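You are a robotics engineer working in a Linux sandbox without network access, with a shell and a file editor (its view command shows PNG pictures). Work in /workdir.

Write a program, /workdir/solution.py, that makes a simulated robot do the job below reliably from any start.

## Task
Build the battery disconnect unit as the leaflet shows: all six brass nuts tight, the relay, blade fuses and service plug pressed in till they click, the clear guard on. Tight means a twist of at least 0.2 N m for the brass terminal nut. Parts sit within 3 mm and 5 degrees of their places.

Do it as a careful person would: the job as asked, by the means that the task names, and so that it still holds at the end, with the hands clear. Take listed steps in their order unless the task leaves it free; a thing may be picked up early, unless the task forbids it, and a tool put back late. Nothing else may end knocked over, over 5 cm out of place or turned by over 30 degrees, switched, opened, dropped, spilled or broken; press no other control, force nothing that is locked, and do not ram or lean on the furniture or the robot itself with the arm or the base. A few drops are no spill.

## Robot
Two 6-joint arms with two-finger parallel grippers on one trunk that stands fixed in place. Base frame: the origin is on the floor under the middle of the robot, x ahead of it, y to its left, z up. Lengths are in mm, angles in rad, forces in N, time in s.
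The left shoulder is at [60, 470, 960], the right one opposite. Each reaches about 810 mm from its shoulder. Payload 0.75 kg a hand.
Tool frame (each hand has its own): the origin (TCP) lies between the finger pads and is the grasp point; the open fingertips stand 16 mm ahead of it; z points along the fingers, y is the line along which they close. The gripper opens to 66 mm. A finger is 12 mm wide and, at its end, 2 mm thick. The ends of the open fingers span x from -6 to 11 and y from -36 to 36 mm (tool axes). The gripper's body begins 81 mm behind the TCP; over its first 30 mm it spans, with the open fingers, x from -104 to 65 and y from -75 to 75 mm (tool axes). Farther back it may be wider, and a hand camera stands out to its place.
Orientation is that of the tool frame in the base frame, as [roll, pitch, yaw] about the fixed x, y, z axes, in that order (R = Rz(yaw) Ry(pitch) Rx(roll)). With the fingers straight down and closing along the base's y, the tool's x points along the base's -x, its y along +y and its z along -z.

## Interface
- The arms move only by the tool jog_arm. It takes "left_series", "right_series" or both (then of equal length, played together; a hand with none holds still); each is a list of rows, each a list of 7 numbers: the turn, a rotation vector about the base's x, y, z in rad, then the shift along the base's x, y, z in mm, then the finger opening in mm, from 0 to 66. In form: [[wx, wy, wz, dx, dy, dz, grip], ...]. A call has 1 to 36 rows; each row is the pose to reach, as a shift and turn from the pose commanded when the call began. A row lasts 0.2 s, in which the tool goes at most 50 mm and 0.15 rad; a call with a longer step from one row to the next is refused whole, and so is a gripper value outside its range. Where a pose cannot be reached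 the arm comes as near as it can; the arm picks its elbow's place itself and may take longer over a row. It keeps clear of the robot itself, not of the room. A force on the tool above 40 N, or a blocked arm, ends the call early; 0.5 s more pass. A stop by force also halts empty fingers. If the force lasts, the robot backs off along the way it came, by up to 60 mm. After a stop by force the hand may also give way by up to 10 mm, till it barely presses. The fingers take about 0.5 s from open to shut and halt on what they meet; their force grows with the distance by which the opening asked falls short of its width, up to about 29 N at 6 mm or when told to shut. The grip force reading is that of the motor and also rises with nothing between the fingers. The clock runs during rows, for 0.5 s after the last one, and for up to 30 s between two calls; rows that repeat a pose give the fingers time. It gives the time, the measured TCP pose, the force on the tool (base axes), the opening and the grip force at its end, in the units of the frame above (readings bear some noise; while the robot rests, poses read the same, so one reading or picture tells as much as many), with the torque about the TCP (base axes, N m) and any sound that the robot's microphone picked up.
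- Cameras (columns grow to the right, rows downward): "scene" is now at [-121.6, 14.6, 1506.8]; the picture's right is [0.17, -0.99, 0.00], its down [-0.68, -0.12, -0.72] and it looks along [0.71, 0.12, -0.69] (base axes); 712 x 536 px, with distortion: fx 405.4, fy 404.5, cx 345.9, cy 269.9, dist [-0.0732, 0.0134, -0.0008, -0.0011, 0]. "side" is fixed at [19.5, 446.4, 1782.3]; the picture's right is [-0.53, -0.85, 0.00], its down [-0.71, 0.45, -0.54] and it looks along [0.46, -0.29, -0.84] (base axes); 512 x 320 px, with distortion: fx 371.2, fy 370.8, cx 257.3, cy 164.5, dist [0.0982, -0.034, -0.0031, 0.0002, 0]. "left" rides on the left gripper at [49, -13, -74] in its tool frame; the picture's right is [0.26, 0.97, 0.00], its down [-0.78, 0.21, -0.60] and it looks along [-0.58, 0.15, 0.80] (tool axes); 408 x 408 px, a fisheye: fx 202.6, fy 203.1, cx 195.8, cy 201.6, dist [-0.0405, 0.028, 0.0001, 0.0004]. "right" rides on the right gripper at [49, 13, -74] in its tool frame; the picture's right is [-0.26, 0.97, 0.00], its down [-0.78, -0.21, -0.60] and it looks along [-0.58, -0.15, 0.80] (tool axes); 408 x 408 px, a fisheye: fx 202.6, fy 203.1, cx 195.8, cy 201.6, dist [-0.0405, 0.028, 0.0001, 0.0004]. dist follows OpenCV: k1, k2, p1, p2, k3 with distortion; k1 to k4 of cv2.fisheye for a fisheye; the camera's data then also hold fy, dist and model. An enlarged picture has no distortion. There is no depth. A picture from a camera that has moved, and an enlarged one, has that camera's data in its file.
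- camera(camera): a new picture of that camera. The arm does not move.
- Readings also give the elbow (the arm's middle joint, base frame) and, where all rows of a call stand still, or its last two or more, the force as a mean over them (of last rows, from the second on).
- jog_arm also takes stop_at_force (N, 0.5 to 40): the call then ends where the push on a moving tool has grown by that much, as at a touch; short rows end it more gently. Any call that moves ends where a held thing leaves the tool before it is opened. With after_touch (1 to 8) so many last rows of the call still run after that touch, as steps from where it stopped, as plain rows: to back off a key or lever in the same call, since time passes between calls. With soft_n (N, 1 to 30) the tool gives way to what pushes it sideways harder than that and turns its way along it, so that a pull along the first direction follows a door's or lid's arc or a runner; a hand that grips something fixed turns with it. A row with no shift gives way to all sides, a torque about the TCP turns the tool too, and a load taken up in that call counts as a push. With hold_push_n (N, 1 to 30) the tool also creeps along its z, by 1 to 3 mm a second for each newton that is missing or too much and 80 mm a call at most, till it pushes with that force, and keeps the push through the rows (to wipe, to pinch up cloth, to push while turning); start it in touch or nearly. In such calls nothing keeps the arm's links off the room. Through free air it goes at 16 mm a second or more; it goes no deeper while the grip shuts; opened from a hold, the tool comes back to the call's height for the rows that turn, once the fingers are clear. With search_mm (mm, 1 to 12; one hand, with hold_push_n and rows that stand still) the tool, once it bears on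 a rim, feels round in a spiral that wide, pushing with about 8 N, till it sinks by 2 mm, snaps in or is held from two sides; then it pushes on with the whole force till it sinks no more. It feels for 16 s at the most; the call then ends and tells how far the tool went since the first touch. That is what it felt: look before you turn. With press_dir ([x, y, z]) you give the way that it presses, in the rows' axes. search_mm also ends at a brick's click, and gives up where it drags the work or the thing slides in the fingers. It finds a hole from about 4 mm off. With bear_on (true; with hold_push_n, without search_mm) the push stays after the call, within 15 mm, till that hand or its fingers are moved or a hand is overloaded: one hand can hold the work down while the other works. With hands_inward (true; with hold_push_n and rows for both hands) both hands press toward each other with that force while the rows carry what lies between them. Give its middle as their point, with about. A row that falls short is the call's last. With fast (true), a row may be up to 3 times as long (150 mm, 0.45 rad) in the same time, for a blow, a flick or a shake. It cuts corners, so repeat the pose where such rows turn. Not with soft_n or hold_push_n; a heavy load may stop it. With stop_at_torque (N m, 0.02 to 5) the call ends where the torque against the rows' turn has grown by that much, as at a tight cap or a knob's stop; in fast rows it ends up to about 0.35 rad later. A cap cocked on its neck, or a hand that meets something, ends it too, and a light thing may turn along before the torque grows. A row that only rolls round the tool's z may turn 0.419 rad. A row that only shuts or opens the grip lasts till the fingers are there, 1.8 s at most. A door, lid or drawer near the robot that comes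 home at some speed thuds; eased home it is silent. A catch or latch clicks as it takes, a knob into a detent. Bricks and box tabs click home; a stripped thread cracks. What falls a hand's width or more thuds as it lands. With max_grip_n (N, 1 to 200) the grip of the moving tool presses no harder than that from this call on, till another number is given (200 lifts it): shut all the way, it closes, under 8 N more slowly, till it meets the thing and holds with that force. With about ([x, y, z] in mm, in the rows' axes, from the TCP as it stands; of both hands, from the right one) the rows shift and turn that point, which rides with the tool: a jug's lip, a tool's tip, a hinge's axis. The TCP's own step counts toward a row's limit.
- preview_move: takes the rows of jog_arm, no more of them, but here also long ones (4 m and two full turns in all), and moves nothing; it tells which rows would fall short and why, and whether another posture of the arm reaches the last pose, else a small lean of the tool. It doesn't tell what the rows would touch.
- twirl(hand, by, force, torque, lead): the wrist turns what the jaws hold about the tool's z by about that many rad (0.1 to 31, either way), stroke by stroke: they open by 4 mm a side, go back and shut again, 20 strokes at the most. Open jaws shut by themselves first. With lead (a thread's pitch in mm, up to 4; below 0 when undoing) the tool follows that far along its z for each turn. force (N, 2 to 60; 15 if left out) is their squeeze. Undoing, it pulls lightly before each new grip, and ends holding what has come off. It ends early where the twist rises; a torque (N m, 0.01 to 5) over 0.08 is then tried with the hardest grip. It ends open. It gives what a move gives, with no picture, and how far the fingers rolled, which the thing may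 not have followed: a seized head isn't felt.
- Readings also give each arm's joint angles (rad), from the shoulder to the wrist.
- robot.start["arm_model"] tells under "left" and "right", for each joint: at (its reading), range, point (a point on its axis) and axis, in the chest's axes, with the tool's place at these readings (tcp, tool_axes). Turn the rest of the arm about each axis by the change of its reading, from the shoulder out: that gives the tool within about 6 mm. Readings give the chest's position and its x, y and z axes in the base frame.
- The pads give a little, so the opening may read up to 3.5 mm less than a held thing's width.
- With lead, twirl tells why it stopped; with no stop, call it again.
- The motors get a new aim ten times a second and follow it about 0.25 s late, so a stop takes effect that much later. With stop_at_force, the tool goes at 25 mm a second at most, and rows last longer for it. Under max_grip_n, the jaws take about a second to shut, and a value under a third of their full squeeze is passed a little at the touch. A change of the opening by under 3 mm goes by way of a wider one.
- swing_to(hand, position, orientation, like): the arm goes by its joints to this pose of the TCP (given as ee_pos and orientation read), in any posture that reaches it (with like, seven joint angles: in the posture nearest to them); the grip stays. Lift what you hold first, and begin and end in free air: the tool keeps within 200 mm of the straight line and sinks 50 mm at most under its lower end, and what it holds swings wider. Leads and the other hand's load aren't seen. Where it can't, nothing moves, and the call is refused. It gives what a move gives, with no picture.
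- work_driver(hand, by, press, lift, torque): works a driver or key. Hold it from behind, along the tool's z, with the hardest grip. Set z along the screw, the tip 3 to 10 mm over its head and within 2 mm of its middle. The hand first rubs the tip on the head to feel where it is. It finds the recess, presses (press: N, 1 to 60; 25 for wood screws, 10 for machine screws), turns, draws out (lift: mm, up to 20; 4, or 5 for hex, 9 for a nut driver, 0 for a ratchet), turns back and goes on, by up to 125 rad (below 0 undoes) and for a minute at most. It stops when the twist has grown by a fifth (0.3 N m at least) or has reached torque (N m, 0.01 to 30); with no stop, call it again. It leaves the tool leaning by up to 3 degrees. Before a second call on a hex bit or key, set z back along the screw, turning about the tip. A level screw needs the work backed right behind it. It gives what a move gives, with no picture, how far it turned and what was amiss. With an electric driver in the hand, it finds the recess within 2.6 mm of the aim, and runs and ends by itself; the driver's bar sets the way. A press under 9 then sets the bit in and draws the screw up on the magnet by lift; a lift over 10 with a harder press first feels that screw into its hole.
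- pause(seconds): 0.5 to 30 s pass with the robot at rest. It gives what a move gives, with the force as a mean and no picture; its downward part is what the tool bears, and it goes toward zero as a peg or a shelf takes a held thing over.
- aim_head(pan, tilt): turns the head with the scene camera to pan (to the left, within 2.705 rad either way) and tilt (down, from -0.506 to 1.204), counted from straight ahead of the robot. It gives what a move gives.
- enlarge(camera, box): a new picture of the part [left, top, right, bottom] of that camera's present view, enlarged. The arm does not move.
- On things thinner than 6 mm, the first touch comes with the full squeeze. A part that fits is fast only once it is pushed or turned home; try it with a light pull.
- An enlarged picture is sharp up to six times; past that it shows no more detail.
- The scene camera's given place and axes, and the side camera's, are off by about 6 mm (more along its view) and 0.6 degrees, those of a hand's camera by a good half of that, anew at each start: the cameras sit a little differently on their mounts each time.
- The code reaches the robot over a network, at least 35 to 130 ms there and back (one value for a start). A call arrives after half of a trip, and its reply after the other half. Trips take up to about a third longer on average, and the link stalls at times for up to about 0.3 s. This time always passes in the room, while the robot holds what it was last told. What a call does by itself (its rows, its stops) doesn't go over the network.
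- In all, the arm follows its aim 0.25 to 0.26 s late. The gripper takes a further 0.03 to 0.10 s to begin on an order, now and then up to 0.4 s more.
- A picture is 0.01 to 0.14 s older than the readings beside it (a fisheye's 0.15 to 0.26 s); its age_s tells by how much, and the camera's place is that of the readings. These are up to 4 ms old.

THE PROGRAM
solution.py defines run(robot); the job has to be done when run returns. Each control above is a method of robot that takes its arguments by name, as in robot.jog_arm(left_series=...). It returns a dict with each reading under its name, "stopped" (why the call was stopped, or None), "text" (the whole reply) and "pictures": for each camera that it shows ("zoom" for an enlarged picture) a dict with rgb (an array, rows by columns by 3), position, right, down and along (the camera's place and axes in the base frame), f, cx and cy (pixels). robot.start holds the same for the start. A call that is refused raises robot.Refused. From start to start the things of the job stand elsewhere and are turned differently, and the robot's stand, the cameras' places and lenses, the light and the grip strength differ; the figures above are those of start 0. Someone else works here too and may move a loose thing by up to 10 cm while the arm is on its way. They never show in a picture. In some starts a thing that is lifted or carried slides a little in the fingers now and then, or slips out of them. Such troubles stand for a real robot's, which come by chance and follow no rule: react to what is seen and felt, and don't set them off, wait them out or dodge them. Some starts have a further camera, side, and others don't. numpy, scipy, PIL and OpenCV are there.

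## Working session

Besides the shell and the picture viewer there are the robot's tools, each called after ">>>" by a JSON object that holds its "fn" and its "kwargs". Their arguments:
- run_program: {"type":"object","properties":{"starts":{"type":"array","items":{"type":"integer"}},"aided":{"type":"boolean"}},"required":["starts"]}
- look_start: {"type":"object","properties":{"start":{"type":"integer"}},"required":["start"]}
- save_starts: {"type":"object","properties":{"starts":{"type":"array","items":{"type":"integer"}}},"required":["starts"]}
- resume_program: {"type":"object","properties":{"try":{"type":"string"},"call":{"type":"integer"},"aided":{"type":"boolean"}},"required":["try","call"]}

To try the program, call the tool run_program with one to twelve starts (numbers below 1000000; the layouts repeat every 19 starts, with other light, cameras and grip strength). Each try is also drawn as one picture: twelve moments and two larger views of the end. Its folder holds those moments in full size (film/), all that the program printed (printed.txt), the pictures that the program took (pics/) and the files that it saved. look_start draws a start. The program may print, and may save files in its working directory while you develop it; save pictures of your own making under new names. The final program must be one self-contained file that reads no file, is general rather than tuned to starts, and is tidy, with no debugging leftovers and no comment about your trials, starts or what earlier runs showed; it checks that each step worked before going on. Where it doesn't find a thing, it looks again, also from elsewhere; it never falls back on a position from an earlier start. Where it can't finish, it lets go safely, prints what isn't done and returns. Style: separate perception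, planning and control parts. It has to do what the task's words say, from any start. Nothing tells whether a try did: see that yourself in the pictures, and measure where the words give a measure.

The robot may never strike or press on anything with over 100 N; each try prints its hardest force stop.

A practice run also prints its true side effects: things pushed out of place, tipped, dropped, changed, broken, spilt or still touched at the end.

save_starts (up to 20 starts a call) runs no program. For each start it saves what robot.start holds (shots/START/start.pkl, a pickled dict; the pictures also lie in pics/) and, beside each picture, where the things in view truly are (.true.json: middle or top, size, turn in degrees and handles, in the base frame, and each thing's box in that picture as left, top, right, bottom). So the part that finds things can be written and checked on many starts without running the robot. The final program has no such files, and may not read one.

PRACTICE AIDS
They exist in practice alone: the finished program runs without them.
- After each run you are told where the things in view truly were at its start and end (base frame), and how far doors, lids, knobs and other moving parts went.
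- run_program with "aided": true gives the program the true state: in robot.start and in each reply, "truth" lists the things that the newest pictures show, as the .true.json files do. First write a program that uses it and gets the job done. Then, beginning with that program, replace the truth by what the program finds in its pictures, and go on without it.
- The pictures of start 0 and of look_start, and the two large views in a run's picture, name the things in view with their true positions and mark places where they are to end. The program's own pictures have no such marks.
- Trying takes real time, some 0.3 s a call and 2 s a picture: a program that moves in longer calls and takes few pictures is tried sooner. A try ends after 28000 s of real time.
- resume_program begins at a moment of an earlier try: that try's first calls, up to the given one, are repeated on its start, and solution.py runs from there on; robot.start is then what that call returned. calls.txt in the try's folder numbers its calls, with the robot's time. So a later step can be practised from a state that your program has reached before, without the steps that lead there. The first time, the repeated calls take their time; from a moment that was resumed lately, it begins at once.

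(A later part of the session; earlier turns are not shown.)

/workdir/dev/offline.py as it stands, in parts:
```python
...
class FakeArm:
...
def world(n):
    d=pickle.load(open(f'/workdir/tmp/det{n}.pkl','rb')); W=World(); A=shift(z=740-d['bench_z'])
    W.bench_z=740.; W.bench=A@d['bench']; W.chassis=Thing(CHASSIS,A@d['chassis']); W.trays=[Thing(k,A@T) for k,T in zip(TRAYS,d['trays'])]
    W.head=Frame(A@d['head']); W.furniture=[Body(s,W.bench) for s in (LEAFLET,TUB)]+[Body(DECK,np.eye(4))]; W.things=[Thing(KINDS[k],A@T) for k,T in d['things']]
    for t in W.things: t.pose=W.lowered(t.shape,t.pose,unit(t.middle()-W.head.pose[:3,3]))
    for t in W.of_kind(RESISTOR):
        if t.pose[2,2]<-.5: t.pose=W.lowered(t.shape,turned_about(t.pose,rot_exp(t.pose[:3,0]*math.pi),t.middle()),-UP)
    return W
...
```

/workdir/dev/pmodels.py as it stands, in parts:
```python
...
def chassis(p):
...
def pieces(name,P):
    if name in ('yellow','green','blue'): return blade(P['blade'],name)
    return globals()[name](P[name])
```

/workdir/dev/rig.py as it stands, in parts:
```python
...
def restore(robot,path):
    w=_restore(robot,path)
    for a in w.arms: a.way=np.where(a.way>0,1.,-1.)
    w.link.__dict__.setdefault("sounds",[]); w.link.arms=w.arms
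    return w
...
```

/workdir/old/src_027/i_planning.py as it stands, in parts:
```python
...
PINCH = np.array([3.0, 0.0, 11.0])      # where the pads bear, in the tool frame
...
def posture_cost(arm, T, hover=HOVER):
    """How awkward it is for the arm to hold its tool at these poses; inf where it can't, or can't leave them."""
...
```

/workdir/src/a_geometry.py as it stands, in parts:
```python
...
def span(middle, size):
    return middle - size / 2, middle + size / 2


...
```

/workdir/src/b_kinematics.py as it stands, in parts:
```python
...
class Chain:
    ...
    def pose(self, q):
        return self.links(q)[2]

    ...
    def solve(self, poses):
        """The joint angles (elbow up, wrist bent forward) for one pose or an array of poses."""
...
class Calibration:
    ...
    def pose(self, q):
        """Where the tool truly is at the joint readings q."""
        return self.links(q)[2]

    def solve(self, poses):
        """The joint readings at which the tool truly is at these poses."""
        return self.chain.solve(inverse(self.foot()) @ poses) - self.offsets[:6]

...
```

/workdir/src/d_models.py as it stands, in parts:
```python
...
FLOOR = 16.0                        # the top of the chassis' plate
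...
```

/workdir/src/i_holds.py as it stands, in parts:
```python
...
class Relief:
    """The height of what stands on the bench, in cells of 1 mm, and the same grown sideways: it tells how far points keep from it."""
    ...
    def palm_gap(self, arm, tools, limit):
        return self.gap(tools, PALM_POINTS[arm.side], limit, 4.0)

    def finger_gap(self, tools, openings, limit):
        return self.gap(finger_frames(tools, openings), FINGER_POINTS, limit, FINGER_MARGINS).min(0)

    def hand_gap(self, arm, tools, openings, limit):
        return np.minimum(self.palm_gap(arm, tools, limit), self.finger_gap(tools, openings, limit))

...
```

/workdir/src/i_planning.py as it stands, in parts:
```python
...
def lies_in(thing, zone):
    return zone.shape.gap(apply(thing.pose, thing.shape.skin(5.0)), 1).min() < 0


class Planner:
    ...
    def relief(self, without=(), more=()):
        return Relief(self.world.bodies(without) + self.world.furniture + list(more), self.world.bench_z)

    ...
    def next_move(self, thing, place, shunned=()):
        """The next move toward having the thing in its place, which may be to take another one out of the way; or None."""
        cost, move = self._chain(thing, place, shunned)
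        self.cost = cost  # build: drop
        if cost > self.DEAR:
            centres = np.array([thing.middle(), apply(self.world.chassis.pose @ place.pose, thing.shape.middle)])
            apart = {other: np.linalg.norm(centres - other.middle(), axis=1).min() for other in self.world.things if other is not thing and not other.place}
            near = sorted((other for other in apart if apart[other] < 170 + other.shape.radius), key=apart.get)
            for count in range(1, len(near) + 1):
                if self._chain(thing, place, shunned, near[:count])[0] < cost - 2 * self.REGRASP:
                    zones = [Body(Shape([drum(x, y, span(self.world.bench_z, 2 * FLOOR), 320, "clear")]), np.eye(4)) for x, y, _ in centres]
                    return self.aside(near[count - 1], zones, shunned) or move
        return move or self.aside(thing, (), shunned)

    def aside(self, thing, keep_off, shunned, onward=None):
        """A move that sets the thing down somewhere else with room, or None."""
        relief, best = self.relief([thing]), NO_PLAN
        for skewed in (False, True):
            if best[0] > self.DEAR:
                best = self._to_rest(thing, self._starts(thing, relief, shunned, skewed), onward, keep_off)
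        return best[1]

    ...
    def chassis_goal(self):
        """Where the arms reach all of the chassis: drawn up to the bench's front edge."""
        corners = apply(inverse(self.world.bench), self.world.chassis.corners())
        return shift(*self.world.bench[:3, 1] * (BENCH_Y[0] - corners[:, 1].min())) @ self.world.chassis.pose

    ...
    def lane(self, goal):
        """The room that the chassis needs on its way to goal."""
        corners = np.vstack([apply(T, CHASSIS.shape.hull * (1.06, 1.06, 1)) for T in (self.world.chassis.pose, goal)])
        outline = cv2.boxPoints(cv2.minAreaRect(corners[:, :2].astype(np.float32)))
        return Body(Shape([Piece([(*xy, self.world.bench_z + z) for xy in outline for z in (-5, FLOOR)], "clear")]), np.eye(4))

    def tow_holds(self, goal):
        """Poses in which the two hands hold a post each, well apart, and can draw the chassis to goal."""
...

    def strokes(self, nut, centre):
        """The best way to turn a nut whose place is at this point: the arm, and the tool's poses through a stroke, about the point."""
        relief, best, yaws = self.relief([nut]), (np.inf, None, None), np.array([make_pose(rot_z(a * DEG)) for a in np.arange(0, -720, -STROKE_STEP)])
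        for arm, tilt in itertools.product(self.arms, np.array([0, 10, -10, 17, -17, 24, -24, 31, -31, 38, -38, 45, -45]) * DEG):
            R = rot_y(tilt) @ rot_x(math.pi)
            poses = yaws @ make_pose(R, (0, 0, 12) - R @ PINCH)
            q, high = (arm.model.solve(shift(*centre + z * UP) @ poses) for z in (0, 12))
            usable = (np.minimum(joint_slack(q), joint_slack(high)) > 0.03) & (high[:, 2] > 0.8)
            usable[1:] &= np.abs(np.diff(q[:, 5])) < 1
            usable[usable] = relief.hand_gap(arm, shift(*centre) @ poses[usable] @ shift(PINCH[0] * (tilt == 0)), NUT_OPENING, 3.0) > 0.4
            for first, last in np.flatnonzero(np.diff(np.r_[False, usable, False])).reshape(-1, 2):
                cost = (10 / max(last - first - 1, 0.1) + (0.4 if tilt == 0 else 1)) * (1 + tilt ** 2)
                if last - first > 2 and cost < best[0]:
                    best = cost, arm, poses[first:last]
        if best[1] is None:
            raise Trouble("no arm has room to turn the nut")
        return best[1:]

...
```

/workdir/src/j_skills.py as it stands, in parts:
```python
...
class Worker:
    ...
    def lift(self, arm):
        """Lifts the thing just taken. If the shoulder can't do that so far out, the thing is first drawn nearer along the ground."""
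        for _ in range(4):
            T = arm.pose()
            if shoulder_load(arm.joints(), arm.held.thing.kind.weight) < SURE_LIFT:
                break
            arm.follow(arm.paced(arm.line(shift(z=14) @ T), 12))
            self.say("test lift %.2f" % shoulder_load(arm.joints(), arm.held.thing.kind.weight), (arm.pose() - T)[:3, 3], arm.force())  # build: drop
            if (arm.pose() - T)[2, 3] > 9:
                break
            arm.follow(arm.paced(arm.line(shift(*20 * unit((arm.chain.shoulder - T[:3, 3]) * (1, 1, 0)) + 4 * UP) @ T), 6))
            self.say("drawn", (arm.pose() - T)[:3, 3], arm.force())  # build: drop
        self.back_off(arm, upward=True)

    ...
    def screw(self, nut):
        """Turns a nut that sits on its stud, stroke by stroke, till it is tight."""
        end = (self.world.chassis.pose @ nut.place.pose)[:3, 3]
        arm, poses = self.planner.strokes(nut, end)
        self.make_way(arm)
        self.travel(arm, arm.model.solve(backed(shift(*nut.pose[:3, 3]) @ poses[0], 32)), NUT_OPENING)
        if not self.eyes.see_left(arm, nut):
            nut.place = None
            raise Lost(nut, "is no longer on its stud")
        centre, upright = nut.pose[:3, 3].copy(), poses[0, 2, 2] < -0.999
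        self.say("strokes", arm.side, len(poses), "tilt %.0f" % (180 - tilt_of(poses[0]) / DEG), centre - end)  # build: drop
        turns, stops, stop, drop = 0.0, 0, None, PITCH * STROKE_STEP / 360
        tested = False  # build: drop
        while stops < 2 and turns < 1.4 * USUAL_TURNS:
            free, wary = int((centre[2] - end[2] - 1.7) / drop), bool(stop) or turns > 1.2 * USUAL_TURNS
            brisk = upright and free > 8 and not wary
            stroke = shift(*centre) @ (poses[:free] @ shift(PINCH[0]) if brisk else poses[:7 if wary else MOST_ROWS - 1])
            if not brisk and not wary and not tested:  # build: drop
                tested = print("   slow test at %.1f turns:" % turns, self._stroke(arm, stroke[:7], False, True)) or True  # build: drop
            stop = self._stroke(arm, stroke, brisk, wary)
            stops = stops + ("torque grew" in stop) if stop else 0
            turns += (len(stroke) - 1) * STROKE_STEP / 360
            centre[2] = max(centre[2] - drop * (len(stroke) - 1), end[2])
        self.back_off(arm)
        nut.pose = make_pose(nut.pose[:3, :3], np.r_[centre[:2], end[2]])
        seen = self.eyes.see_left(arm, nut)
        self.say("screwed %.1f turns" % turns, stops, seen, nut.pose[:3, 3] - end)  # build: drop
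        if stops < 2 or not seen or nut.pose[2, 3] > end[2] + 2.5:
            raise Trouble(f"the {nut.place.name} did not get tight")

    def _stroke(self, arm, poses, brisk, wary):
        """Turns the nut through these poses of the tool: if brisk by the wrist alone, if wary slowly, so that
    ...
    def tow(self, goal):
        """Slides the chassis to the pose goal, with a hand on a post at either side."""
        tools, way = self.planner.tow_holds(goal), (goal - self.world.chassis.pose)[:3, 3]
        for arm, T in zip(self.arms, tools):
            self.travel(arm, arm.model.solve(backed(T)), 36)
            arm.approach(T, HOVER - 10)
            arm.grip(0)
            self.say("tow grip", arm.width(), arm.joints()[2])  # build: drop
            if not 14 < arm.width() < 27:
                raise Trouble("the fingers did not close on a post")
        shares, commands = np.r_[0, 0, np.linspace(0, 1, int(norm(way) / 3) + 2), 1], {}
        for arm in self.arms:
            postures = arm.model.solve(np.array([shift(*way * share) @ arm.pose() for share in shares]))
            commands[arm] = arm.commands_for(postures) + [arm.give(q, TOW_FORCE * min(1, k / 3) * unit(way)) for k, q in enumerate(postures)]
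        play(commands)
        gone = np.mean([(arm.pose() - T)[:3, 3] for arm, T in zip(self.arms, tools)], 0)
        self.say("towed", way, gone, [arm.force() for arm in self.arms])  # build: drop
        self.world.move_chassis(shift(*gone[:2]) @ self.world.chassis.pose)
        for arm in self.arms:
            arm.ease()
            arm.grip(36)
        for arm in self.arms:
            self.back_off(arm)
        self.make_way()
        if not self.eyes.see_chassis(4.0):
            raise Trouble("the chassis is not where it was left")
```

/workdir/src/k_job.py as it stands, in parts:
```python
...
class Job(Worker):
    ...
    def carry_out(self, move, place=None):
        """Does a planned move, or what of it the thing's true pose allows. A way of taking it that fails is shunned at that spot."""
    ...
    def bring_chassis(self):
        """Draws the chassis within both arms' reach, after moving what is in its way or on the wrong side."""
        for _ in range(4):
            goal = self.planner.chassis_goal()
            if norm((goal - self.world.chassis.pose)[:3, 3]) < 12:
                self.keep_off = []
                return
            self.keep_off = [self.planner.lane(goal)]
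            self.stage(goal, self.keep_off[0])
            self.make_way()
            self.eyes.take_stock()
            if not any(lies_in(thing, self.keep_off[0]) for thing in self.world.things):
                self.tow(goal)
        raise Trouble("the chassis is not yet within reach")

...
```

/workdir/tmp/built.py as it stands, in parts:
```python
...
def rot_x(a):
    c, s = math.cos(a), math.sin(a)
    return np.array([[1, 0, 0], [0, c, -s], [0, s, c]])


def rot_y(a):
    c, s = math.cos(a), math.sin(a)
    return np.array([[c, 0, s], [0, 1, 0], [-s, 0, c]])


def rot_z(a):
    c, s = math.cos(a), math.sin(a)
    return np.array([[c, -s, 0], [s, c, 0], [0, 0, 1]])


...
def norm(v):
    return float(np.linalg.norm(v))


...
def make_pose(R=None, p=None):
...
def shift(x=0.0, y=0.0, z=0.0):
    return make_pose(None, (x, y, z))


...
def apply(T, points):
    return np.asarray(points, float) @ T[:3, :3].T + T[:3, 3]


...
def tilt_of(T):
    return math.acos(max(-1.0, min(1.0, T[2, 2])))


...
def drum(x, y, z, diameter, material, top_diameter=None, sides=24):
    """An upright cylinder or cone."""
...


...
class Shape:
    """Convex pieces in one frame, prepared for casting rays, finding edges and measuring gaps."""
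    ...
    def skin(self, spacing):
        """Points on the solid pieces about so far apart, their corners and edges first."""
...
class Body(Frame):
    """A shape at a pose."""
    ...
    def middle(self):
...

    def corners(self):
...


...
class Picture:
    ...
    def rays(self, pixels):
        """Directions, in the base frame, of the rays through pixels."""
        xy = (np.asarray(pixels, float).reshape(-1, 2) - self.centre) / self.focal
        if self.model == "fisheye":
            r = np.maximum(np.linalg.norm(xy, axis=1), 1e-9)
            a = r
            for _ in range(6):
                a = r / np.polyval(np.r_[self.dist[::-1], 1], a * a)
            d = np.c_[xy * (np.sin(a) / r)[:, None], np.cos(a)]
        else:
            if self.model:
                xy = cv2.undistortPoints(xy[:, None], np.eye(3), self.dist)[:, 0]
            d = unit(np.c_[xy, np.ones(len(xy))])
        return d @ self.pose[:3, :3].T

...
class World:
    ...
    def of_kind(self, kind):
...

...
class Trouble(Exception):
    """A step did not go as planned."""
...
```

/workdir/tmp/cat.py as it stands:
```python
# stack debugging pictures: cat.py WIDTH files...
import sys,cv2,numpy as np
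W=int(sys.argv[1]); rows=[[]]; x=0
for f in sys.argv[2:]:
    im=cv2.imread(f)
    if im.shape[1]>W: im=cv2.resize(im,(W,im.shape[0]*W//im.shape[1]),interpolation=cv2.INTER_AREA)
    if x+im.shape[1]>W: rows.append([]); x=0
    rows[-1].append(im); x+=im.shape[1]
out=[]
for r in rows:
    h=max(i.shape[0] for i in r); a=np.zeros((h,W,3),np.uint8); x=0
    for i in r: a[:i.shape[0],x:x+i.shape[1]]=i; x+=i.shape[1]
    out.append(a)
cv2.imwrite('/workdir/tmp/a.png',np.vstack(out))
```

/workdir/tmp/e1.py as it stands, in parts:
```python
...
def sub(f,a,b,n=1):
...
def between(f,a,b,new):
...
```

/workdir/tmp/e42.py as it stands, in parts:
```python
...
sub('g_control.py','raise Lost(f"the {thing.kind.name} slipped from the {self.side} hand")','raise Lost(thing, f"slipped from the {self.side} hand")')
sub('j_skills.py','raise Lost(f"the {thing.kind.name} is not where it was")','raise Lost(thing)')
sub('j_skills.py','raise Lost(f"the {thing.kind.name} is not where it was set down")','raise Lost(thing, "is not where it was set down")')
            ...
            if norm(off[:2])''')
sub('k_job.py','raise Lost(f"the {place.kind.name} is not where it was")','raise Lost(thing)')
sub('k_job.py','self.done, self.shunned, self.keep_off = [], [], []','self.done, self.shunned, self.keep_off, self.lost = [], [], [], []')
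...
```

```bash
cd /workdir; cat > tmp/t35.py <<'E'
import sys; sys.path.insert(0,'/workdir/dev')
from rig import *
w=restore(None,'043_start35/ck_0260*'); w0=restore(None,'043_start35/ck_0080*')
goal=w0.planner.chassis_goal()
w.world.chassis.pose=w0.world.chassis.pose
plug=w.world.of_kind(PLUG)[0]
print('plug',plug.middle(),plug.corners()[:,2].max(),'chassis',w.world.chassis.pose[:3,3],goal[:3,3])
tools=w.planner.tow_holds(goal)
way=(goal-w.world.chassis.pose)[:3,3]
rel=w.planner.relief([w.world.chassis])
for arm,T in zip(w.arms,tools):
    print(arm.side,T[:3,3],'tilt',180-tilt_of(T)/DEG,T[:3,0],T[:3,2])
    ts=np.array([shift(*way*s)@T for s in np.linspace(0,1,7)])
    print(rel.palm_gap(arm,ts,14.),rel.finger_gap(ts,24,14.))
print('lane gap',w.planner.lane(goal).shape.gap(apply(plug.pose,plug.shape.skin(3.0)),60).min())
for p in CHASSIS.shape.pieces[:3]: print(p.points.min(0),p.points.max(0))
print(CHASSIS.shape.bounds)
E
./py tmp/t35.py; ./py tmp/cat.py 1400 runs/043_start35/film/02_306s.png runs/043_start35/film/03_556s.png; grep -n -i "plug" runs/043_start35/printed.txt | head
```

```text
plug [ 321.76 -120.73  777.3 ] 805.2838087553965 chassis [500.07  64.35 741.32] [379.46  65.76 741.32]
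left [495.78 161.31 793.77] tilt 15.0 [ 0.91 -0.33  0.26] [ 0.24 -0.09 -0.97]
[14. 14. 14. 14. 14. 14. 14.] [14. 14. 14. 14. 14. 14. 14.]
right [490.84 -35.33 790.42] tilt 40.0 [0.66 0.38 0.64] [ 0.56  0.32 -0.77]
[ 13.87   4.    -4.   -23.66 -16.87  -2.     4.  ] [14.   14.   14.   14.   14.   14.   12.36]
lane gap 21.01979836282966
[-128.25 -104.75   -3.8 ] [128.25 104.75  11.  ]
[-133.8 -108.8   11. ] [133.8 108.8  16. ]
[-133.8  -37.    13. ] [133.8 -32.   25.8]
[[-133.86 -108.86   -3.86]
 [ 133.86  108.86   75.26]]
315:   shows service plug 0.00
316:   gone: service plug
359:Not done: green blade fuse, blue blade fuse, guard, service plug.
```

```bash
cd /workdir; cat tmp/e1.py; cat tmp/p1.py; grep -h "slow test" runs/043_start*/printed.txt | awk '{print $NF}' | sort | uniq -c; grep -h "slow test" runs/043_start*/printed.txt | grep -v None | head
```

```text
import re
def sub(f,a,b,n=1):
    p='/workdir/src/'+f; s=open(p).read(); assert s.count(a)>=1,(f,a[:60]); assert n!=1 or s.count(a)==1,(f,a[:60],s.count(a)); open(p,'w').write(s.replace(a,b))
def between(f,a,b,new):
    p='/workdir/src/'+f; s=open(p).read(); i=s.index(a); j=s.index(b,i+1) if b else len(s); open(p,'w').write(s[:i]+new+s[j:])
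from offline import *
H=functools.cache(Holds)
def tl(T): return '%.0f'%(180-tilt_of(T)/DEG)
def doit(P,thing,move,goal=None):
    arm=move.arm; out=''; other=move.thing is not thing; thing=move.thing
    for a in P.arms:
        if a is not arm: a.q=Worker.rest_posture(a)
    try:
        q=arm.model.solve(backed(thing.pose@move.pick)); P.route(arm,q,move.opening); arm.q=arm.model.solve(shift(z=30)@thing.pose@move.pick)
        q2=arm.model.solve(shift(z=30)@move.goal@move.hold); r=P.route(arm,q2,move.width,(thing,inverse(move.hold))); arm.q=arm.model.solve(backed(move.goal@move.hold))
    except Trouble as e: out='!ROUTE'
    e=min(arm.model.solve(T)[2] for T in (thing.pose@move.pick,move.goal@move.hold))
    out=arm.side[0].upper()+tl(thing.pose@move.pick)+'>'+tl(move.goal@move.hold)+('(q%.2f)'%e if e<0.95 else '')+('*' if norm(move.pick-move.hold)>1e-6 else '')+out
    thing.pose=move.goal; return ('['+thing.kind.name[:6]+']' if other else '')+out
ORDER=[*BARS,*NUTS,PLATE,*SMALL_PARTS,COVER,SERVICE]
def nm(place): return ''.join(x[:2] if ' ' in place.name else x[:4] for x in place.name.split())
def simulate(W,quiet=False):
    arms=[FakeArm(s) for s in SIDES]; P=Planner(W,arms); P.holds=H
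    goal=P.chassis_goal(); lane=P.lane(goal); log=[]; pairs={}; count=0
    from scipy.optimize import linear_sum_assignment
    for kind in PARTS:
        ps=[p for p in ORDER if p.kind is kind]; ts=W.of_kind(kind)
        if ts:
            D=np.array([[norm(t.middle()-(goal@p.pose)[:3,3])**2 for t in ts] for p in ps])
            for i,j in zip(*linear_sum_assignment(D)): pairs[ps[i].name]=ts[j]
    def inl(t): return lane.shape.gap(apply(t.pose,t.shape.skin(5.0)),1).min()<0
    for place in sorted([p for p in ORDER if p.name in pairs],key=lambda p:not inl(pairs[p.name])):
        t=pairs[place.name]; ends=P.ends(place,goal,P.foreseen(goal,ORDER[:ORDER.index(place)]))[0]; s=''
        for k in range(4):
            m=P.staging_move(t,ends,lane)
            if not m: break
            s+=doit(P,t,m)+' '; count+=1
        if inl(t): s+='INLANE'
        if s.count('>')>2 or 'IN' in s or '*' in s or '!' in s: log.append('A'+nm(place)+' '+s.strip())
    try:
        tools=P.tow_holds(goal); log.append('tow %.2f'%min(a.model.solve(T)[2] for a,T in zip(arms,tools)))
    except Trouble: log.append('tow FAIL')
    W.chassis.pose=goal
    for place in ORDER:
        s=nm(place)+' '
        if place.name not in pairs: continue
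        t=pairs[place.name]; G=goal@place.pose; worst=0
        for k in range(5):
            m=P.next_move(t,place); worst=max(worst,P.cost)
            if not m: s+='FAIL'; break
            s+='%.0f:'%P.cost+doit(P,t,m)+' '; count+=1
            if m.final: break
        t.pose=G; t.place=place
        if place.kind is NUT:
            try: a,ps=P.strokes(t,G[:3,3]); s+=f'{a.side[0]}{len(ps)}@{tl(ps[0])}'; worst=max(worst,9*(len(ps)<9))
            except Trouble: s+='STROKEFAIL'; worst=99
        if worst>(8.5 if 'blade' not in place.name else 11) or '!' in s: log.append(s.strip())
    return f'moves {count} '+'|'.join(log)
if __name__=='__main__':
    for n in map(int,sys.argv[1:]):
        t0=time.process_time(); r=simulate(world(n)); print(n,'%.0fs'%(time.process_time()-t0),r)
     51 None
```

```bash
cd /workdir; for s in 22 24 25 28 29 32 36; do echo "== $s"; grep -E "Trouble|Giving|Not done|is built" runs/043_start$s/printed.txt; tail -c 200 runs/043_start$s/calls.txt | tail -1; done
```

```text
== 22
Trouble: the blue blade fuse slipped from the right hand.
Trouble: the nut is not where it was.
Trouble: the barrier plate is not in the hand as it should be.
Trouble: the barrier plate slipped from the left hand.
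The disconnect unit is built.
1173 1985.2 s jog_arm
== 24
Trouble: the resistor slipped from the left hand.
The disconnect unit is built.
1249 2362.7 s jog_arm
== 25
Trouble: the left hand did not get to where it was sent.
The disconnect unit is built.
1059 1923.2 s jog_arm
== 28
Trouble: the main fuse is not where it was.
Trouble: there is no way to get the back contactor into its place.
Trouble: the relay has to be taken anew, to go in a quarter turn round.
Trouble: the resistor did not go in.
Trouble: the resistor did not go in.
The disconnect unit is built.
1579 2681.1 s jog_arm
== 29
Trouble: the right arm was stopped: stopped in row 5 (right hand): the force on the tool passed its limit at 40 N (the readings are from after the stop); the commanded pose is now the measured one.
Trouble: the right arm was stopped: stopped in row 4 (right hand): the force on the tool passed its limit at 40 N (the readings are from after the stop); the commanded pose is now the measured one.
Trouble: the right arm was stopped: stopped in row 4 (right hand): the force on the tool passed its limit at 40 N (the readings are from after the stop); the commanded pose is now the measured one.
Trouble: the right hand did not get to where it was sent.
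Trouble: the right arm was stopped: stopped in row 4 (right hand): the force on the tool passed its limit at 40 N (the readings are from after the stop); the commanded pose is now the measured one.
Trouble: the front right nut does not sit in its place.
Trouble: the yellow blade fuse is not in the hand as it should be.
The disconnect unit is built.
1861 3387.6 s jog_arm
== 32
The disconnect unit is built.
1105 2060.9 s jog_arm
== 36
Trouble: the contactor is not where it was.
Trouble: no clear way for the left arm.
The disconnect unit is built.
1405 2686.8 s jog_arm
```

```bash
cd /workdir/tmp; cp -r ../src ../old/src_045; cat > ed.py <<'E'
from e1 import *
between('i_planning.py','    def tow_holds(self, goal):','    def strokes(self','''    def tow_holds(self, goal, ignored=()):
        """The cheapest poses in which the two hands hold a post each, well apart, and can draw the chassis to goal: their cost, and the two."""
        chassis, options, passed = self.world.chassis, [], self.relief([self.world.chassis, *ignored])
        way = np.array([shift(*step) for step in np.linspace(0, (goal - chassis.pose)[:3, 3], 10)])
        others = [piece for piece in chassis.shape.pieces if piece.points[:, 2].max() < 45 and piece.points[:, 2].min() < FLOOR + 1]
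        turns = np.array([rot_z(yaw * DEG) @ rot_y(tilt * DEG) @ rot_x(math.pi) for yaw in range(0, 360, 10) for tilt in range(-45, 46, 5)])
        posts = [Body(Shape([drum(x, y, (FLOOR, STUD_TOP[0]), 24.3, "white")]), chassis.pose) for x in POST_X for y in POST_Y]
        for post in posts:
            relief, centre = Relief([Body(Shape(others), chassis.pose)] + [p for p in posts if p is not post], self.world.bench_z), post.middle()
            tools = np.array([make_pose(R, centre - 3 * UP - R @ PINCH) for R in turns])
            row = []
            for arm in self.arms:
                costs = posture_cost(arm, tools) + posture_cost(arm, way[-1] @ tools)
                costs += (np.maximum(0, 1.6 - arm.model.solve(tools)[:, 2]) / 0.25) ** 2 + np.where(relief.hand_gap(arm, tools, 36, 3.0) > 2, 0, np.inf)
                gaps = passed.hand_gap(arm, way[:, None] @ tools[costs < np.inf], 36, 10.0).min(0)
                costs[costs < np.inf] += np.where(gaps > 4, (10 - gaps) / 6, np.inf)
                row.append((costs.min(), tools[costs.argmin()], centre))
            options.append(row)
        pairs = [(left[0] + right[0] + max(0, 180 - (left[2] - right[2])[1]) / 30, [left[1], right[1]])
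                 for (left, _), (_, right) in itertools.permutations(options, 2) if (left[2] - right[2])[1] > 55]
        return min(pairs, key=lambda pair: pair[0])

''')
E
python3 ed.py; cd ..; cat > tmp/t35b.py <<'E'
from offline import *
for n in map(int,sys.argv[1:]):
    W=world(n); arms=[FakeArm(s) for s in SIDES]; P=Planner(W,arms)
    goal=P.chassis_goal(); lane=P.lane(goal); t0=time.process_time()
    inl=[t for t in W.things if lies_in(t,lane)]
    a,b=P.tow_holds(goal,inl),P.tow_holds(goal,W.things)
    print(n,'%.1f %.1f'%(a[0],b[0]),'way %.0f'%norm((goal-W.chassis.pose)[:3,3]),['%.0f %.2f'%(180-tilt_of(T)/DEG,x.model.solve(T)[2]) for x,T in zip(arms,a[1])],['%.0f %.2f'%(180-tilt_of(T)/DEG,x.model.solve(T)[2]) for x,T in zip(arms,b[1])],'%.1fs'%(time.process_time()-t0))
E
./py tmp/t35b.py $(seq 0 18)
```

```text
0 9.9 9.9 way 102 ['35 1.43', '45 1.08'] ['35 1.43', '45 1.08'] 1.8s
1 4.4 4.4 way 120 ['30 1.40', '40 1.38'] ['30 1.40', '40 1.38'] 1.4s
2 2.6 2.6 way 123 ['25 1.45', '30 1.45'] ['25 1.45', '30 1.45'] 1.5s
3 2.6 2.6 way 121 ['30 1.46', '25 1.47'] ['30 1.46', '25 1.47'] 1.6s
4 1.7 1.7 way 108 ['25 1.44', '20 1.51'] ['25 1.44', '20 1.51'] 1.8s
5 5.2 5.2 way 120 ['45 1.39', '35 1.44'] ['45 1.39', '35 1.44'] 1.2s
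6 2.0 2.0 way 107 ['25 1.53', '25 1.43'] ['25 1.53', '25 1.43'] 1.8s
7 3.3 2.7 way 115 ['15 1.49', '30 1.28'] ['15 1.49', '35 1.37'] 1.8s
8 6.2 6.2 way 94 ['35 1.35', '45 1.33'] ['35 1.35', '45 1.33'] 1.2s
9 4.5 4.5 way 124 ['30 1.43', '40 1.35'] ['30 1.43', '40 1.35'] 1.4s
10 7.8 7.8 way 84 ['15 1.52', '40 1.26'] ['15 1.52', '40 1.26'] 1.6s
11 4.5 4.5 way 121 ['10 1.55', '45 1.26'] ['10 1.55', '40 1.25'] 1.8s
12 3.1 3.1 way 121 ['15 1.50', '40 1.40'] ['15 1.50', '40 1.40'] 1.7s
13 2.1 2.1 way 121 ['25 1.39', '20 1.48'] ['25 1.39', '20 1.48'] 1.7s
14 3.8 3.6 way 119 ['20 1.54', '40 1.32'] ['20 1.54', '40 1.34'] 1.7s
15 2.9 2.9 way 121 ['25 1.52', '35 1.44'] ['25 1.52', '35 1.44'] 1.6s
16 4.1 3.8 way 121 ['20 1.54', '40 1.29'] ['20 1.54', '40 1.32'] 1.6s
17 7.4 7.4 way 120 ['45 1.29', '40 1.32'] ['45 1.29', '40 1.32'] 1.1s
18 3.5 3.5 way 121 ['15 1.49', '40 1.35'] ['15 1.49', '40 1.35'] 1.6s
```

```bash
cd /workdir/tmp; grep -n "^def drum" -A6 ../src/a_geometry.py ../src/d_models.py | head -20; cat > ed.py <<'E'
from e1 import *
sub('i_planning.py','''                    zones = [Body(Shape([drum(x, y, span(self.world.bench_z, 2 * FLOOR), 320, "clear")]), np.eye(4)) for x, y, _ in centres]
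                    return self.aside(near[count - 1], zones, shunned) or move
        return move or self.aside(thing, (), shunned)
''','''                    return self.aside(near[count - 1], [self._zone(centre, 320) for centre in centres], shunned) or move
        return move or self.aside(thing, (), shunned)

    def _zone(self, centre, width):
        return Body(Shape([drum(*centre[:2], span(self.world.bench_z, 2 * FLOOR), width, "clear")]), np.eye(4))
''')
sub('i_planning.py','''    def strokes(self, nut, centre):''','''    def clearing_move(self, goal, shunned):
        """A move that takes a thing out of the way of the hands that draw the chassis to goal. None if there is no need or no way."""
        cost, near = self.tow_holds(goal)[0], sorted(self.world.things, key=lambda thing: norm(thing.middle() - goal[:3, 3]))
        for count in range(1, len(near) + 1) if cost > self.DEAR else ():
            if self.tow_holds(goal, near[:count])[0] < cost - 2 * self.REGRASP:
                return self.aside(near[count - 1], [self._zone(goal[:3, 3], 540)], shunned)
        return None

    def strokes(self, nut, centre):''')
sub('j_skills.py','''        tools, way = self.planner.tow_holds(goal), (goal - self.world.chassis.pose)[:3, 3]
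''','''        (cost, tools), way = self.planner.tow_holds(goal), (goal - self.world.chassis.pose)[:3, 3]
        if cost == np.inf:
            raise Trouble("the hands can't get hold of the chassis")
''')
sub('k_job.py','''            if not any(lies_in(thing, self.keep_off[0]) for thing in self.world.things):
                self.tow(goal)
''','''            move = self.planner.clearing_move(goal, self.shunned)
            if move:
                self.carry_out(move)
            elif not any(lies_in(thing, self.keep_off[0]) for thing in self.world.things):
                self.tow(goal)
''')
sub('k_job.py','''        for _ in range(4):
            goal = self.planner.chassis_goal()''','''        for _ in range(6):
            goal = self.planner.chassis_goal()''')
sub('j_skills.py','''        tested = False  # build: drop
''','')
sub('j_skills.py','''            if not brisk and not wary and not tested:  # build: drop
                tested = print("   slow test at %.1f turns:" % turns, self._stroke(arm, stroke[:7], False, True)) or True  # build: drop
''','')
E
python3 ed.py; sed -i 's/tools=P.tow_holds(goal); log/tools=P.tow_holds(goal)[1]; log/' p1.py; cd ..; (./py tmp/p1.py 0 1 2 3 4 5 6 7 8 > tmp/p1a.txt 2>&1 &  ./py tmp/p1.py 9 10 11 12 13 14 15 16 17 18 > tmp/p1b.txt 2>&1; wait); cat tmp/p1a.txt tmp/p1b.txt
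```

```text
../src/a_geometry.py:181:def drum(x, y, z, diameter, material, top_diameter=None, sides=24):
../src/a_geometry.py-182-    """An upright cylinder or cone."""
../src/a_geometry.py-183-    return Piece(np.vstack([ring(x, y, z[0], diameter, sides), ring(x, y, z[1], top_diameter or diameter, sides)]), material)
../src/a_geometry.py-184-
../src/a_geometry.py-185-
../src/a_geometry.py-186-def disc(x, y, z, diameter, material, facing=1):
../src/a_geometry.py-187-    return Piece(ring(x, y, z, diameter, 16), material, face=UP * facing)
0 22s moves 32 Abaco R62>60* L8>8|tow 1.08|baco 10:L45>45|frco 14:R53>52 3:R45>45|baminu 2:L30>37 l6@31|rela 13:R45>45(q0.86) 4:R45>45|grblfu 11:R39>38 3:R52>38|guar 9:L36>30*
1 18s moves 27 tow 1.38|baco 11:R43>53*|grblfu 11:R12>30 4:R45>45
2 15s moves 24 tow 1.45
3 14s moves 23 tow 1.46|barinu 9:L39>37(q0.74) r46@0
4 17s moves 25 tow 1.44
5 17s moves 28 tow 1.39|mafu 14:R44>30 5:R39>39|baminu 9:L16>15 4:L45>45 r10@24
6 13s moves 21 tow 1.43
7 19s moves 25 tow 1.28|cuse 11:R33>52 4:R45>45
8 31s moves 31 tow 1.33|baco 55:R52>67(q0.94) 7:R45>45|frco 17:R55>53*|blblfu 14:R55>38* 4:R52>38
9 20s moves 28 tow 1.35|baco 13:R37>52 2:R30>30|baminu 1:L30>30 l8@24|rela 13:R53>52(q0.77) 1:R23>22
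10 26s moves 34 Afrco R32>30(q0.75)* L0>0|tow 1.26|balenu 3:L37>37 l7@45|resi 18:L29>30(q0.73) 7:L38>52 1:L15>15|blblfu 13:L38>38 6:L52>37
11 20s moves 27 tow 1.26|yeblfu 13:R39>52 4:R45>45
12 16s moves 25 tow 1.40|sepl 13:R23>22(q0.75) 3:R45>45
13 13s moves 22 tow 1.39
14 21s moves 28 tow 1.32|baco 22:R61>60* 2:R38>38|balenu 10:L14>15 3:L54>37 l46@0
15 13s moves 22 tow 1.44
16 30s moves 26 tow 1.29|baco 11:R61>60*|yeblfu 15:R3>30 8:R38>52|grblfu FAIL|blblfu inf:[servic]R0>0 4:R45>45
17 21s moves 23 tow 1.29|baco 39:R63>60* 2:R38>38|frco 9:R49>45*|mafu 10:R44>44|guar 16:L21>8* 6:L52>52
18 15s moves 27 tow 1.35|cuse 11:R37>38 5:R45>45
```

```bash
cd /workdir; grep -n -B12 -A25 "resistor did not go in" runs/043_start28/printed.txt | cut -c1-170 | head -120
```

```text
347-   press 2 [-0.77  0.75  3.91 -0.32  0.38 -0.23] [ 6.1  6.  11. ] []
348-   held q 0.60 [ 0.53  0.04 -0.49  0.64 -2.11  0.17]
349-   aim [ 0.38  0.93  0.55 -2.57  0.44  0.14] [ 0.13 -0.35 -0.4 ]
350-   aim [ 0.15 -0.01  0.41  0.61  0.27  0.  ] [ 0.17  0.02 -0.19]
351-   enter 0 10.4 [-0.43  0.52  4.23  0.17 -0.06  0.24] [-13.9 -19.7   5.8]
352-   press 2 [-0.77  0.78  3.84 -0.19  0.31 -0.23] [-2.6 -2.9 13.1] []
353-   miss glide seat [ 0.33  1.66  3.09  0.46 -0.22 -0.31] q [1.02 1.   0.97 0.49 0.68 2.2 ] dq [ 1.77 -4.67  1.76  1.24 -8.33  3.3 ] way [-1. -1.  1. -1.  1.  1.] F [ 
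354-   held q 0.61 [ 0.67  0.04 -0.56  0.78 -2.18  0.16]
355-   aim [ 0.13  1.1   0.71 -2.2   0.33  0.2 ] [-0.14  0.12 -0.35]
356-   aim [ 0.26 -0.08  0.33  0.07  0.29  0.07] [ 0.01  0.11 -0.16]
357-   enter 0 10.4 [-0.63  0.81  5.39  0.19  0.04  0.15] [2.3 0.6 6.2]
358-   press 2 [-0.5   0.9   3.72  0.09  0.2  -0.1 ] [ 5.2  4.3 13. ] []
359:Trouble: the resistor did not go in.
360-[1276 2314s c157 f157] trouble
361-   held q 0.60 [ 0.16  0.12 -0.19 -0.14 -0.3  -0.13]
362-   held q 0.59 [-0.34 -0.24  0.52 -0.11 -0.27  0.34]
363-   left q 0.60 [ 0.04 -0.6   0.36 -0.11 -1.05 -0.11]
364-   chassis q 0.58 [0.02 0.05 0.01]
365-   chassis q 0.58 [-0.01 -0.01 -0.  ]
366-[1301 2331s c160 f163] plan 5.5 (True, 'right')
367-[1304 2337s c161 f164] take resistor right off 1.0 0.2 tilt 38 up 0.0
368-   at grasp [ 0.3  -0.25 -0.13 -0.01  0.1   0.12] width 15.0 15.8 21.1
369-   held q 0.59 [ 0.08  0.05 -0.05 -0.28 -0.16 -0.19]
370-   held q 0.61 [ 0.75  0.21 -0.78  0.63 -1.73 -0.01]
371-   aim [ 0.17  0.69  0.41 -1.59  0.32  0.09] [-0.07 -0.08 -0.31]
372-   aim [ 0.26  0.31  0.43 -0.47  0.35  0.09] [ 0.07  0.09 -0.32]
373-   enter 0 10.4 [-0.61  0.38  5.58  0.23 -0.1  -0.1 ] [ -6.9 -13.1   5.9]
374-   press 2 [-0.67  0.62  4.92 -0.17  0.27 -0.47] [ 2.4  4.8 12.9] []
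375-   held q 0.60 [ 0.45  0.12 -0.4   0.3  -2.69 -0.27]
376-   aim [ 0.37  1.03  0.83 -2.52  0.29  0.15] [ 0.06 -0.05 -0.12]
377-   aim [-0.13 -0.16  0.16 -0.02 -0.02  0.02] [-0.02 -0.13 -0.15]
378-   enter 0 10.4 [-0.83  0.15  4.72  0.05 -0.14  0.1 ] [-0.9 -3.7  6.7]
379-   press 2 [-1.02  0.54  4.59 -0.22  0.17 -0.38] [-2.2 -5.5 13.4] []
380-   held q 0.59 [ 0.41  0.09 -0.5   0.26 -1.67  0.12]
381-   aim [ 0.43  0.34  0.32 -0.95  0.35  0.02] [ 0.13 -0.2  -0.25]
382-   enter 0 10.4 [-1.19  1.1  10.48  0.17 -0.05  0.21] [-12.1 -23.6  11.3]
383-   enter 1 10.4 [-0.74  0.07  6.23 -0.01  0.05  0.15] [-11.7 -19.    6.5]
384-   press 2 [-0.9   0.43  6.08 -0.17  0.26 -0.16] [ 2.8  1.7 14.6] []
385-   held q 0.60 [ 0.5   0.09 -0.47  0.25 -1.89  0.13]
386-   aim [ 0.4   0.68  0.77 -1.81  0.34  0.08] [ 0.02 -0.15 -0.29]
387-   aim [-0.19  0.27  0.32 -0.19  0.05  0.1 ] [-0.05  0.14 -0.11]
388-   enter 0 10.4 [-0.97  1.02 10.14  0.24  0.27 -0.07] [-14.3 -25.6  11.1]
389-   enter 1 10.4 [-3.43  1.91 11.11  0.48  0.69 -0.12] [-12.7 -20.6   8.6]
390-   enter 2 10.4 [-0.34  0.09  5.66  0.12 -0.03 -0.08] [-14.1 -23.5   7.5]
391-   press 2 [-0.73  0.38  5.5  -0.3   0.13 -0.16] [-10.1 -18.9  15.6] []
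392:Trouble: the resistor did not go in.
393-[1371 2398s c164 f176] trouble
394-   held q 0.61 [-0.    0.14 -0.35 -0.66 -1.03 -0.31]
395-   held q 0.59 [-0.3  -0.22  0.49  0.03 -0.45  0.34]
396-   miss glide set_down [-2.64  1.   -1.38  0.28  0.37  0.17] q [0.33 0.77 1.6  0.91 0.79 1.16] dq [ 1.39  2.2   4.76  8.26  3.61 -7.04] way [-1.  1. -1.  1. -1. -1.] 
397-   left q 0.60 [ 0.32  0.07  0.41  0.23 -0.67  0.21]
398-   chassis q 0.58 [ 0.02  0.04 -0.01]
399-   chassis q 0.58 [-0.01 -0.01  0.  ]
400-[1396 2415s c168 f182] plan 7.2 (True, 'right')
401-[1399 2422s c169 f183] take resistor right off 0.6 1.4 tilt 30 up 0.0
402-   at grasp [ 0.52 -0.07  0.61 -0.04  0.01 -0.09] width 15.1 15.8 21.1
403-   held q 0.53 [-0.19  0.08 -0.12 -0.76 -1.16  0.13]
404-   held q 0.59 [ 0.56  0.31 -1.52  0.45  0.39 -0.38]
405-   aim [-0.28 -0.47  0.15  0.46 -0.29 -0.14] [-0.31 -0.22 -0.21]
406-   enter 0 10.4 [ 1.38 -0.1   3.92  0.03 -0.27 -0.11] [-4.  -7.9  5.3]
407-   press 2 [-0.17  0.64  1.14  0.01  0.27  0.08] [ 8.  13.6  9.7] []
408-   left q 0.66 [ 0.04  0.42 -0.11 -0.89 -1.34  0.08]
409-[1418 2444s c170 f187] seated resistor True [-0.73  0.2   1.16] lean 1.4 []
410-[1418 2444s c170 f187] == yellow blade fuse
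411-   chassis q 0.60 [-0.02 -0.01 -0.01]
412-[1419 2444s c170 f188] plan 9.2 (False, 'right')
413-[1421 2452s c171 f189] take yellow blade fuse right off 1.0 3.4 tilt 23 up 0.0
414-   at grasp [-0.33  0.8   1.07  0.25  0.03 -0.26] width 28.6 28.7 21.2
415-   held q 0.62 [-1.84 -0.7  -0.76  1.28 -2.57  2.07]
416-   held q 0.54 [-0.63  0.63  5.35 -0.52 12.4  -1.33]
417-   miss glide back_off [-2.43  0.55 -3.11  0.2   0.58  0.14] q [-0.08  0.69  1.43  0.18  1.01  1.32] dq [-0.39  4.87  3.27  2.55  3.16 -3.57] way [-1. -1. -1. -1.  1.
```

```bash
cd /workdir; n=$(grep -n "Trouble" runs/043_start31/printed.txt | head -1 | cut -d: -f1); grep -n "Trouble" runs/043_start31/printed.txt | head -20; sed -n 1,400p runs/043_start31/printed.txt | grep -n -A45 -m1 "== front middle nut\|== back middle nut$" | cut -c1-150 | head -70
```

```text
9:Trouble: the nut slipped from the left hand.
30:Trouble: the main fuse is not where it was.
216:Trouble: the left hand did not get to where it was sent.
219:Trouble: the nut slipped from the left hand.
230:Trouble: the left hand did not get to where it was sent.
244:Trouble: the left hand did not get to where it was sent.
258:Trouble: the left hand did not get to where it was sent.
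272:Trouble: the left hand did not get to where it was sent.
323:Trouble: the front left nut did not go in.
337:Trouble: the left hand did not get to where it was sent.
139:[477 744s c90 f69] == back middle nut
140-   chassis q 0.55 [ 0.02 -0.07 -0.03]
141-[478 744s c90 f70] plan 0.3 (True, 'left')
142-[481 748s c91 f71] take nut left off 0.6 1.2 tilt 15 up 0.0
143-   at grasp [ 0.66 -0.17  0.34  0.02  0.04  0.09] width 24.4 26.8 25.6
144-   held q 0.58 [ 0.36 -0.45 -0.45 -0.08  1.18  5.94]
145-   held q 0.60 [ 0.03  0.01 -0.17  0.16  0.22 -0.02]
146-   aim [ 0.47 -0.05  0.08  0.14  0.31 -0.01] [ 0.54  0.03 -0.1 ]
147-   enter 0 9.8 [ 0.61 -0.39  7.35 -0.03  0.05 -0.13] [ 5.3 -4.5 11.6]
148-   left q 0.64 [ 0.07  0.76  0.36 -0.01 -1.36 -0.39]
149-[497 766s c92 f75] seated back middle nut True [-0.14 -0.8   7.8 ] lean 1.3 []
150-[497 766s c92 f75] == back middle nut tight
151-   left q 0.64 [ 0.22 -0.27  0.07 -0.35  0.01 -0.09]
152-[500 769s c93 f76] strokes left 46 tilt 0 [ 0.17 -0.13  7.84]
153-   stroke brisk 0 337/338 25.7 24.0 False [-1.6  1.2 -1.1] [ 0.92 -0.52 -1.26]
154-   stroke brisk 0 337/338 26.2 26.2 False [ 15.4 -16.5   2.9] [ 0.93 -0.49  0.62]
155-   stroke brisk 0 337/338 24.1 24.1 False [-2.5  1.4  0.2] [ 0.52 -0.48 -0.12]
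156-   stroke brisk 0 337/338 25.7 25.7 False [ 1.7 -2.2  0.4] [ 0.5  -0.39  0.74]
157-   stroke brisk 0 337/338 24.3 24.3 False [ 5.7 -6.6  0.3] [ 0.42 -0.3   0.22]
158-   miss glide approach [ 0.02 -0.95  3.19 -0.38 -0.12  0.2 ] q [0.77 0.88 0.95 0.03 1.33 2.98] dq [ 0.   -6.31  1.15  3.37 -0.89  2.66] way [-1.  
159-   stroke wary 0 45/45 24.3 24.2 False [-0.5 -1.7  6.2] [-0.85 -0.11 -0.79]
160-   slow test at 4.9 turns: None
161-   stroke plain 0 255/255 24.6 24.2 False [ 23.  -22.    0.1] [-0.49  0.44 -1.59]
162-   stroke plain 0 170/255 26.1 24.5 True [ 6.9 -6.3  0.4] [-0.81  0.22 -0.83]
163-   stroke wary 0 44/45 25.1 24.5 False [-5.2  4.   3.9] [-0.75 -2.1  -0.05]
164-   stroke plain 0 89/255 25.1 23.0 True [ 9.2 -8.6 -0.8] [-9.75 -7.03 -0.44]
165-   stroke wary 0 44/45 24.7 24.1 False [-10.    8.2   2.8] [-0.71 -1.78  0.36]
166-   stroke plain 0 92/255 24.5 23.5 True [ 8.7 -8.2  0.1] [-9.7  -6.43  0.48]
167-   stroke wary 0 1/45 24.2 24.4 True [10.  -9.   1.1] [-0.48 -0.31 -0.15]
168-   left q 0.58 [ 0.15 -0.36 -0.17  0.   -0.59  3.45]
169-[578 940s c93 f77] screwed 8.1 turns 2 True [ 0.32 -0.49 -0.17]
170-[578 940s c93 f77] == back right nut
171-   chassis q 0.56 [ 0.13 -0.02 -0.02]
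172-[579 940s c95 f78] plan 13.4 (False, 'left')
173-[583 952s c96 f79] take nut left off 0.7 4.0 tilt 54 up 0.0
174-   at grasp [ 1.    0.79 -0.55 -0.11 -0.01  0.07] width 26.0 26.8 26.0
175-   held q 0.53 [ 0.35 -0.07  0.21 -1.44  0.53 -0.63]
176-   miss glide travel [-2.95  0.06 -0.87 -0.34  0.69  0.24] q [0.05 0.41 2.23 1.18 0.77 0.27] dq [-2.57  1.72  6.31  3.19  6.15  1.91] way [ 1.  1.
177-   held q 0.53 [-0.07 -0.03  0.29 -1.65  1.01 -1.55]
178-   left q 0.51 [-2.49  1.05 -0.87 -0.29 -1.26 -0.25]
179-[597 973s c97 f82] plan 4.3 (True, 'left')
180-[599 979s c98 f83] take nut left off 1.1 5.4 tilt 50 up 2.5
181-[599 979s c98 f83] plan 3.7 (True, 'left')
182-   miss glide travel [ 1.84 -2.43  0.67 -0.23 -0.37 -0.  ] q [ 0.77  0.64  1.69 -0.49  1.35  2.28] dq [ 1.56  1.93 -9.07 -0.71  0.81  2.23] way [-
183-[602 982s c99 f84] take nut left off 1.3 2.4 tilt 38 up 0.0
184-   at grasp [-0.45 -1.38  0.34 -0.22  0.13  0.11] width 23.8 26.8 26.1
```

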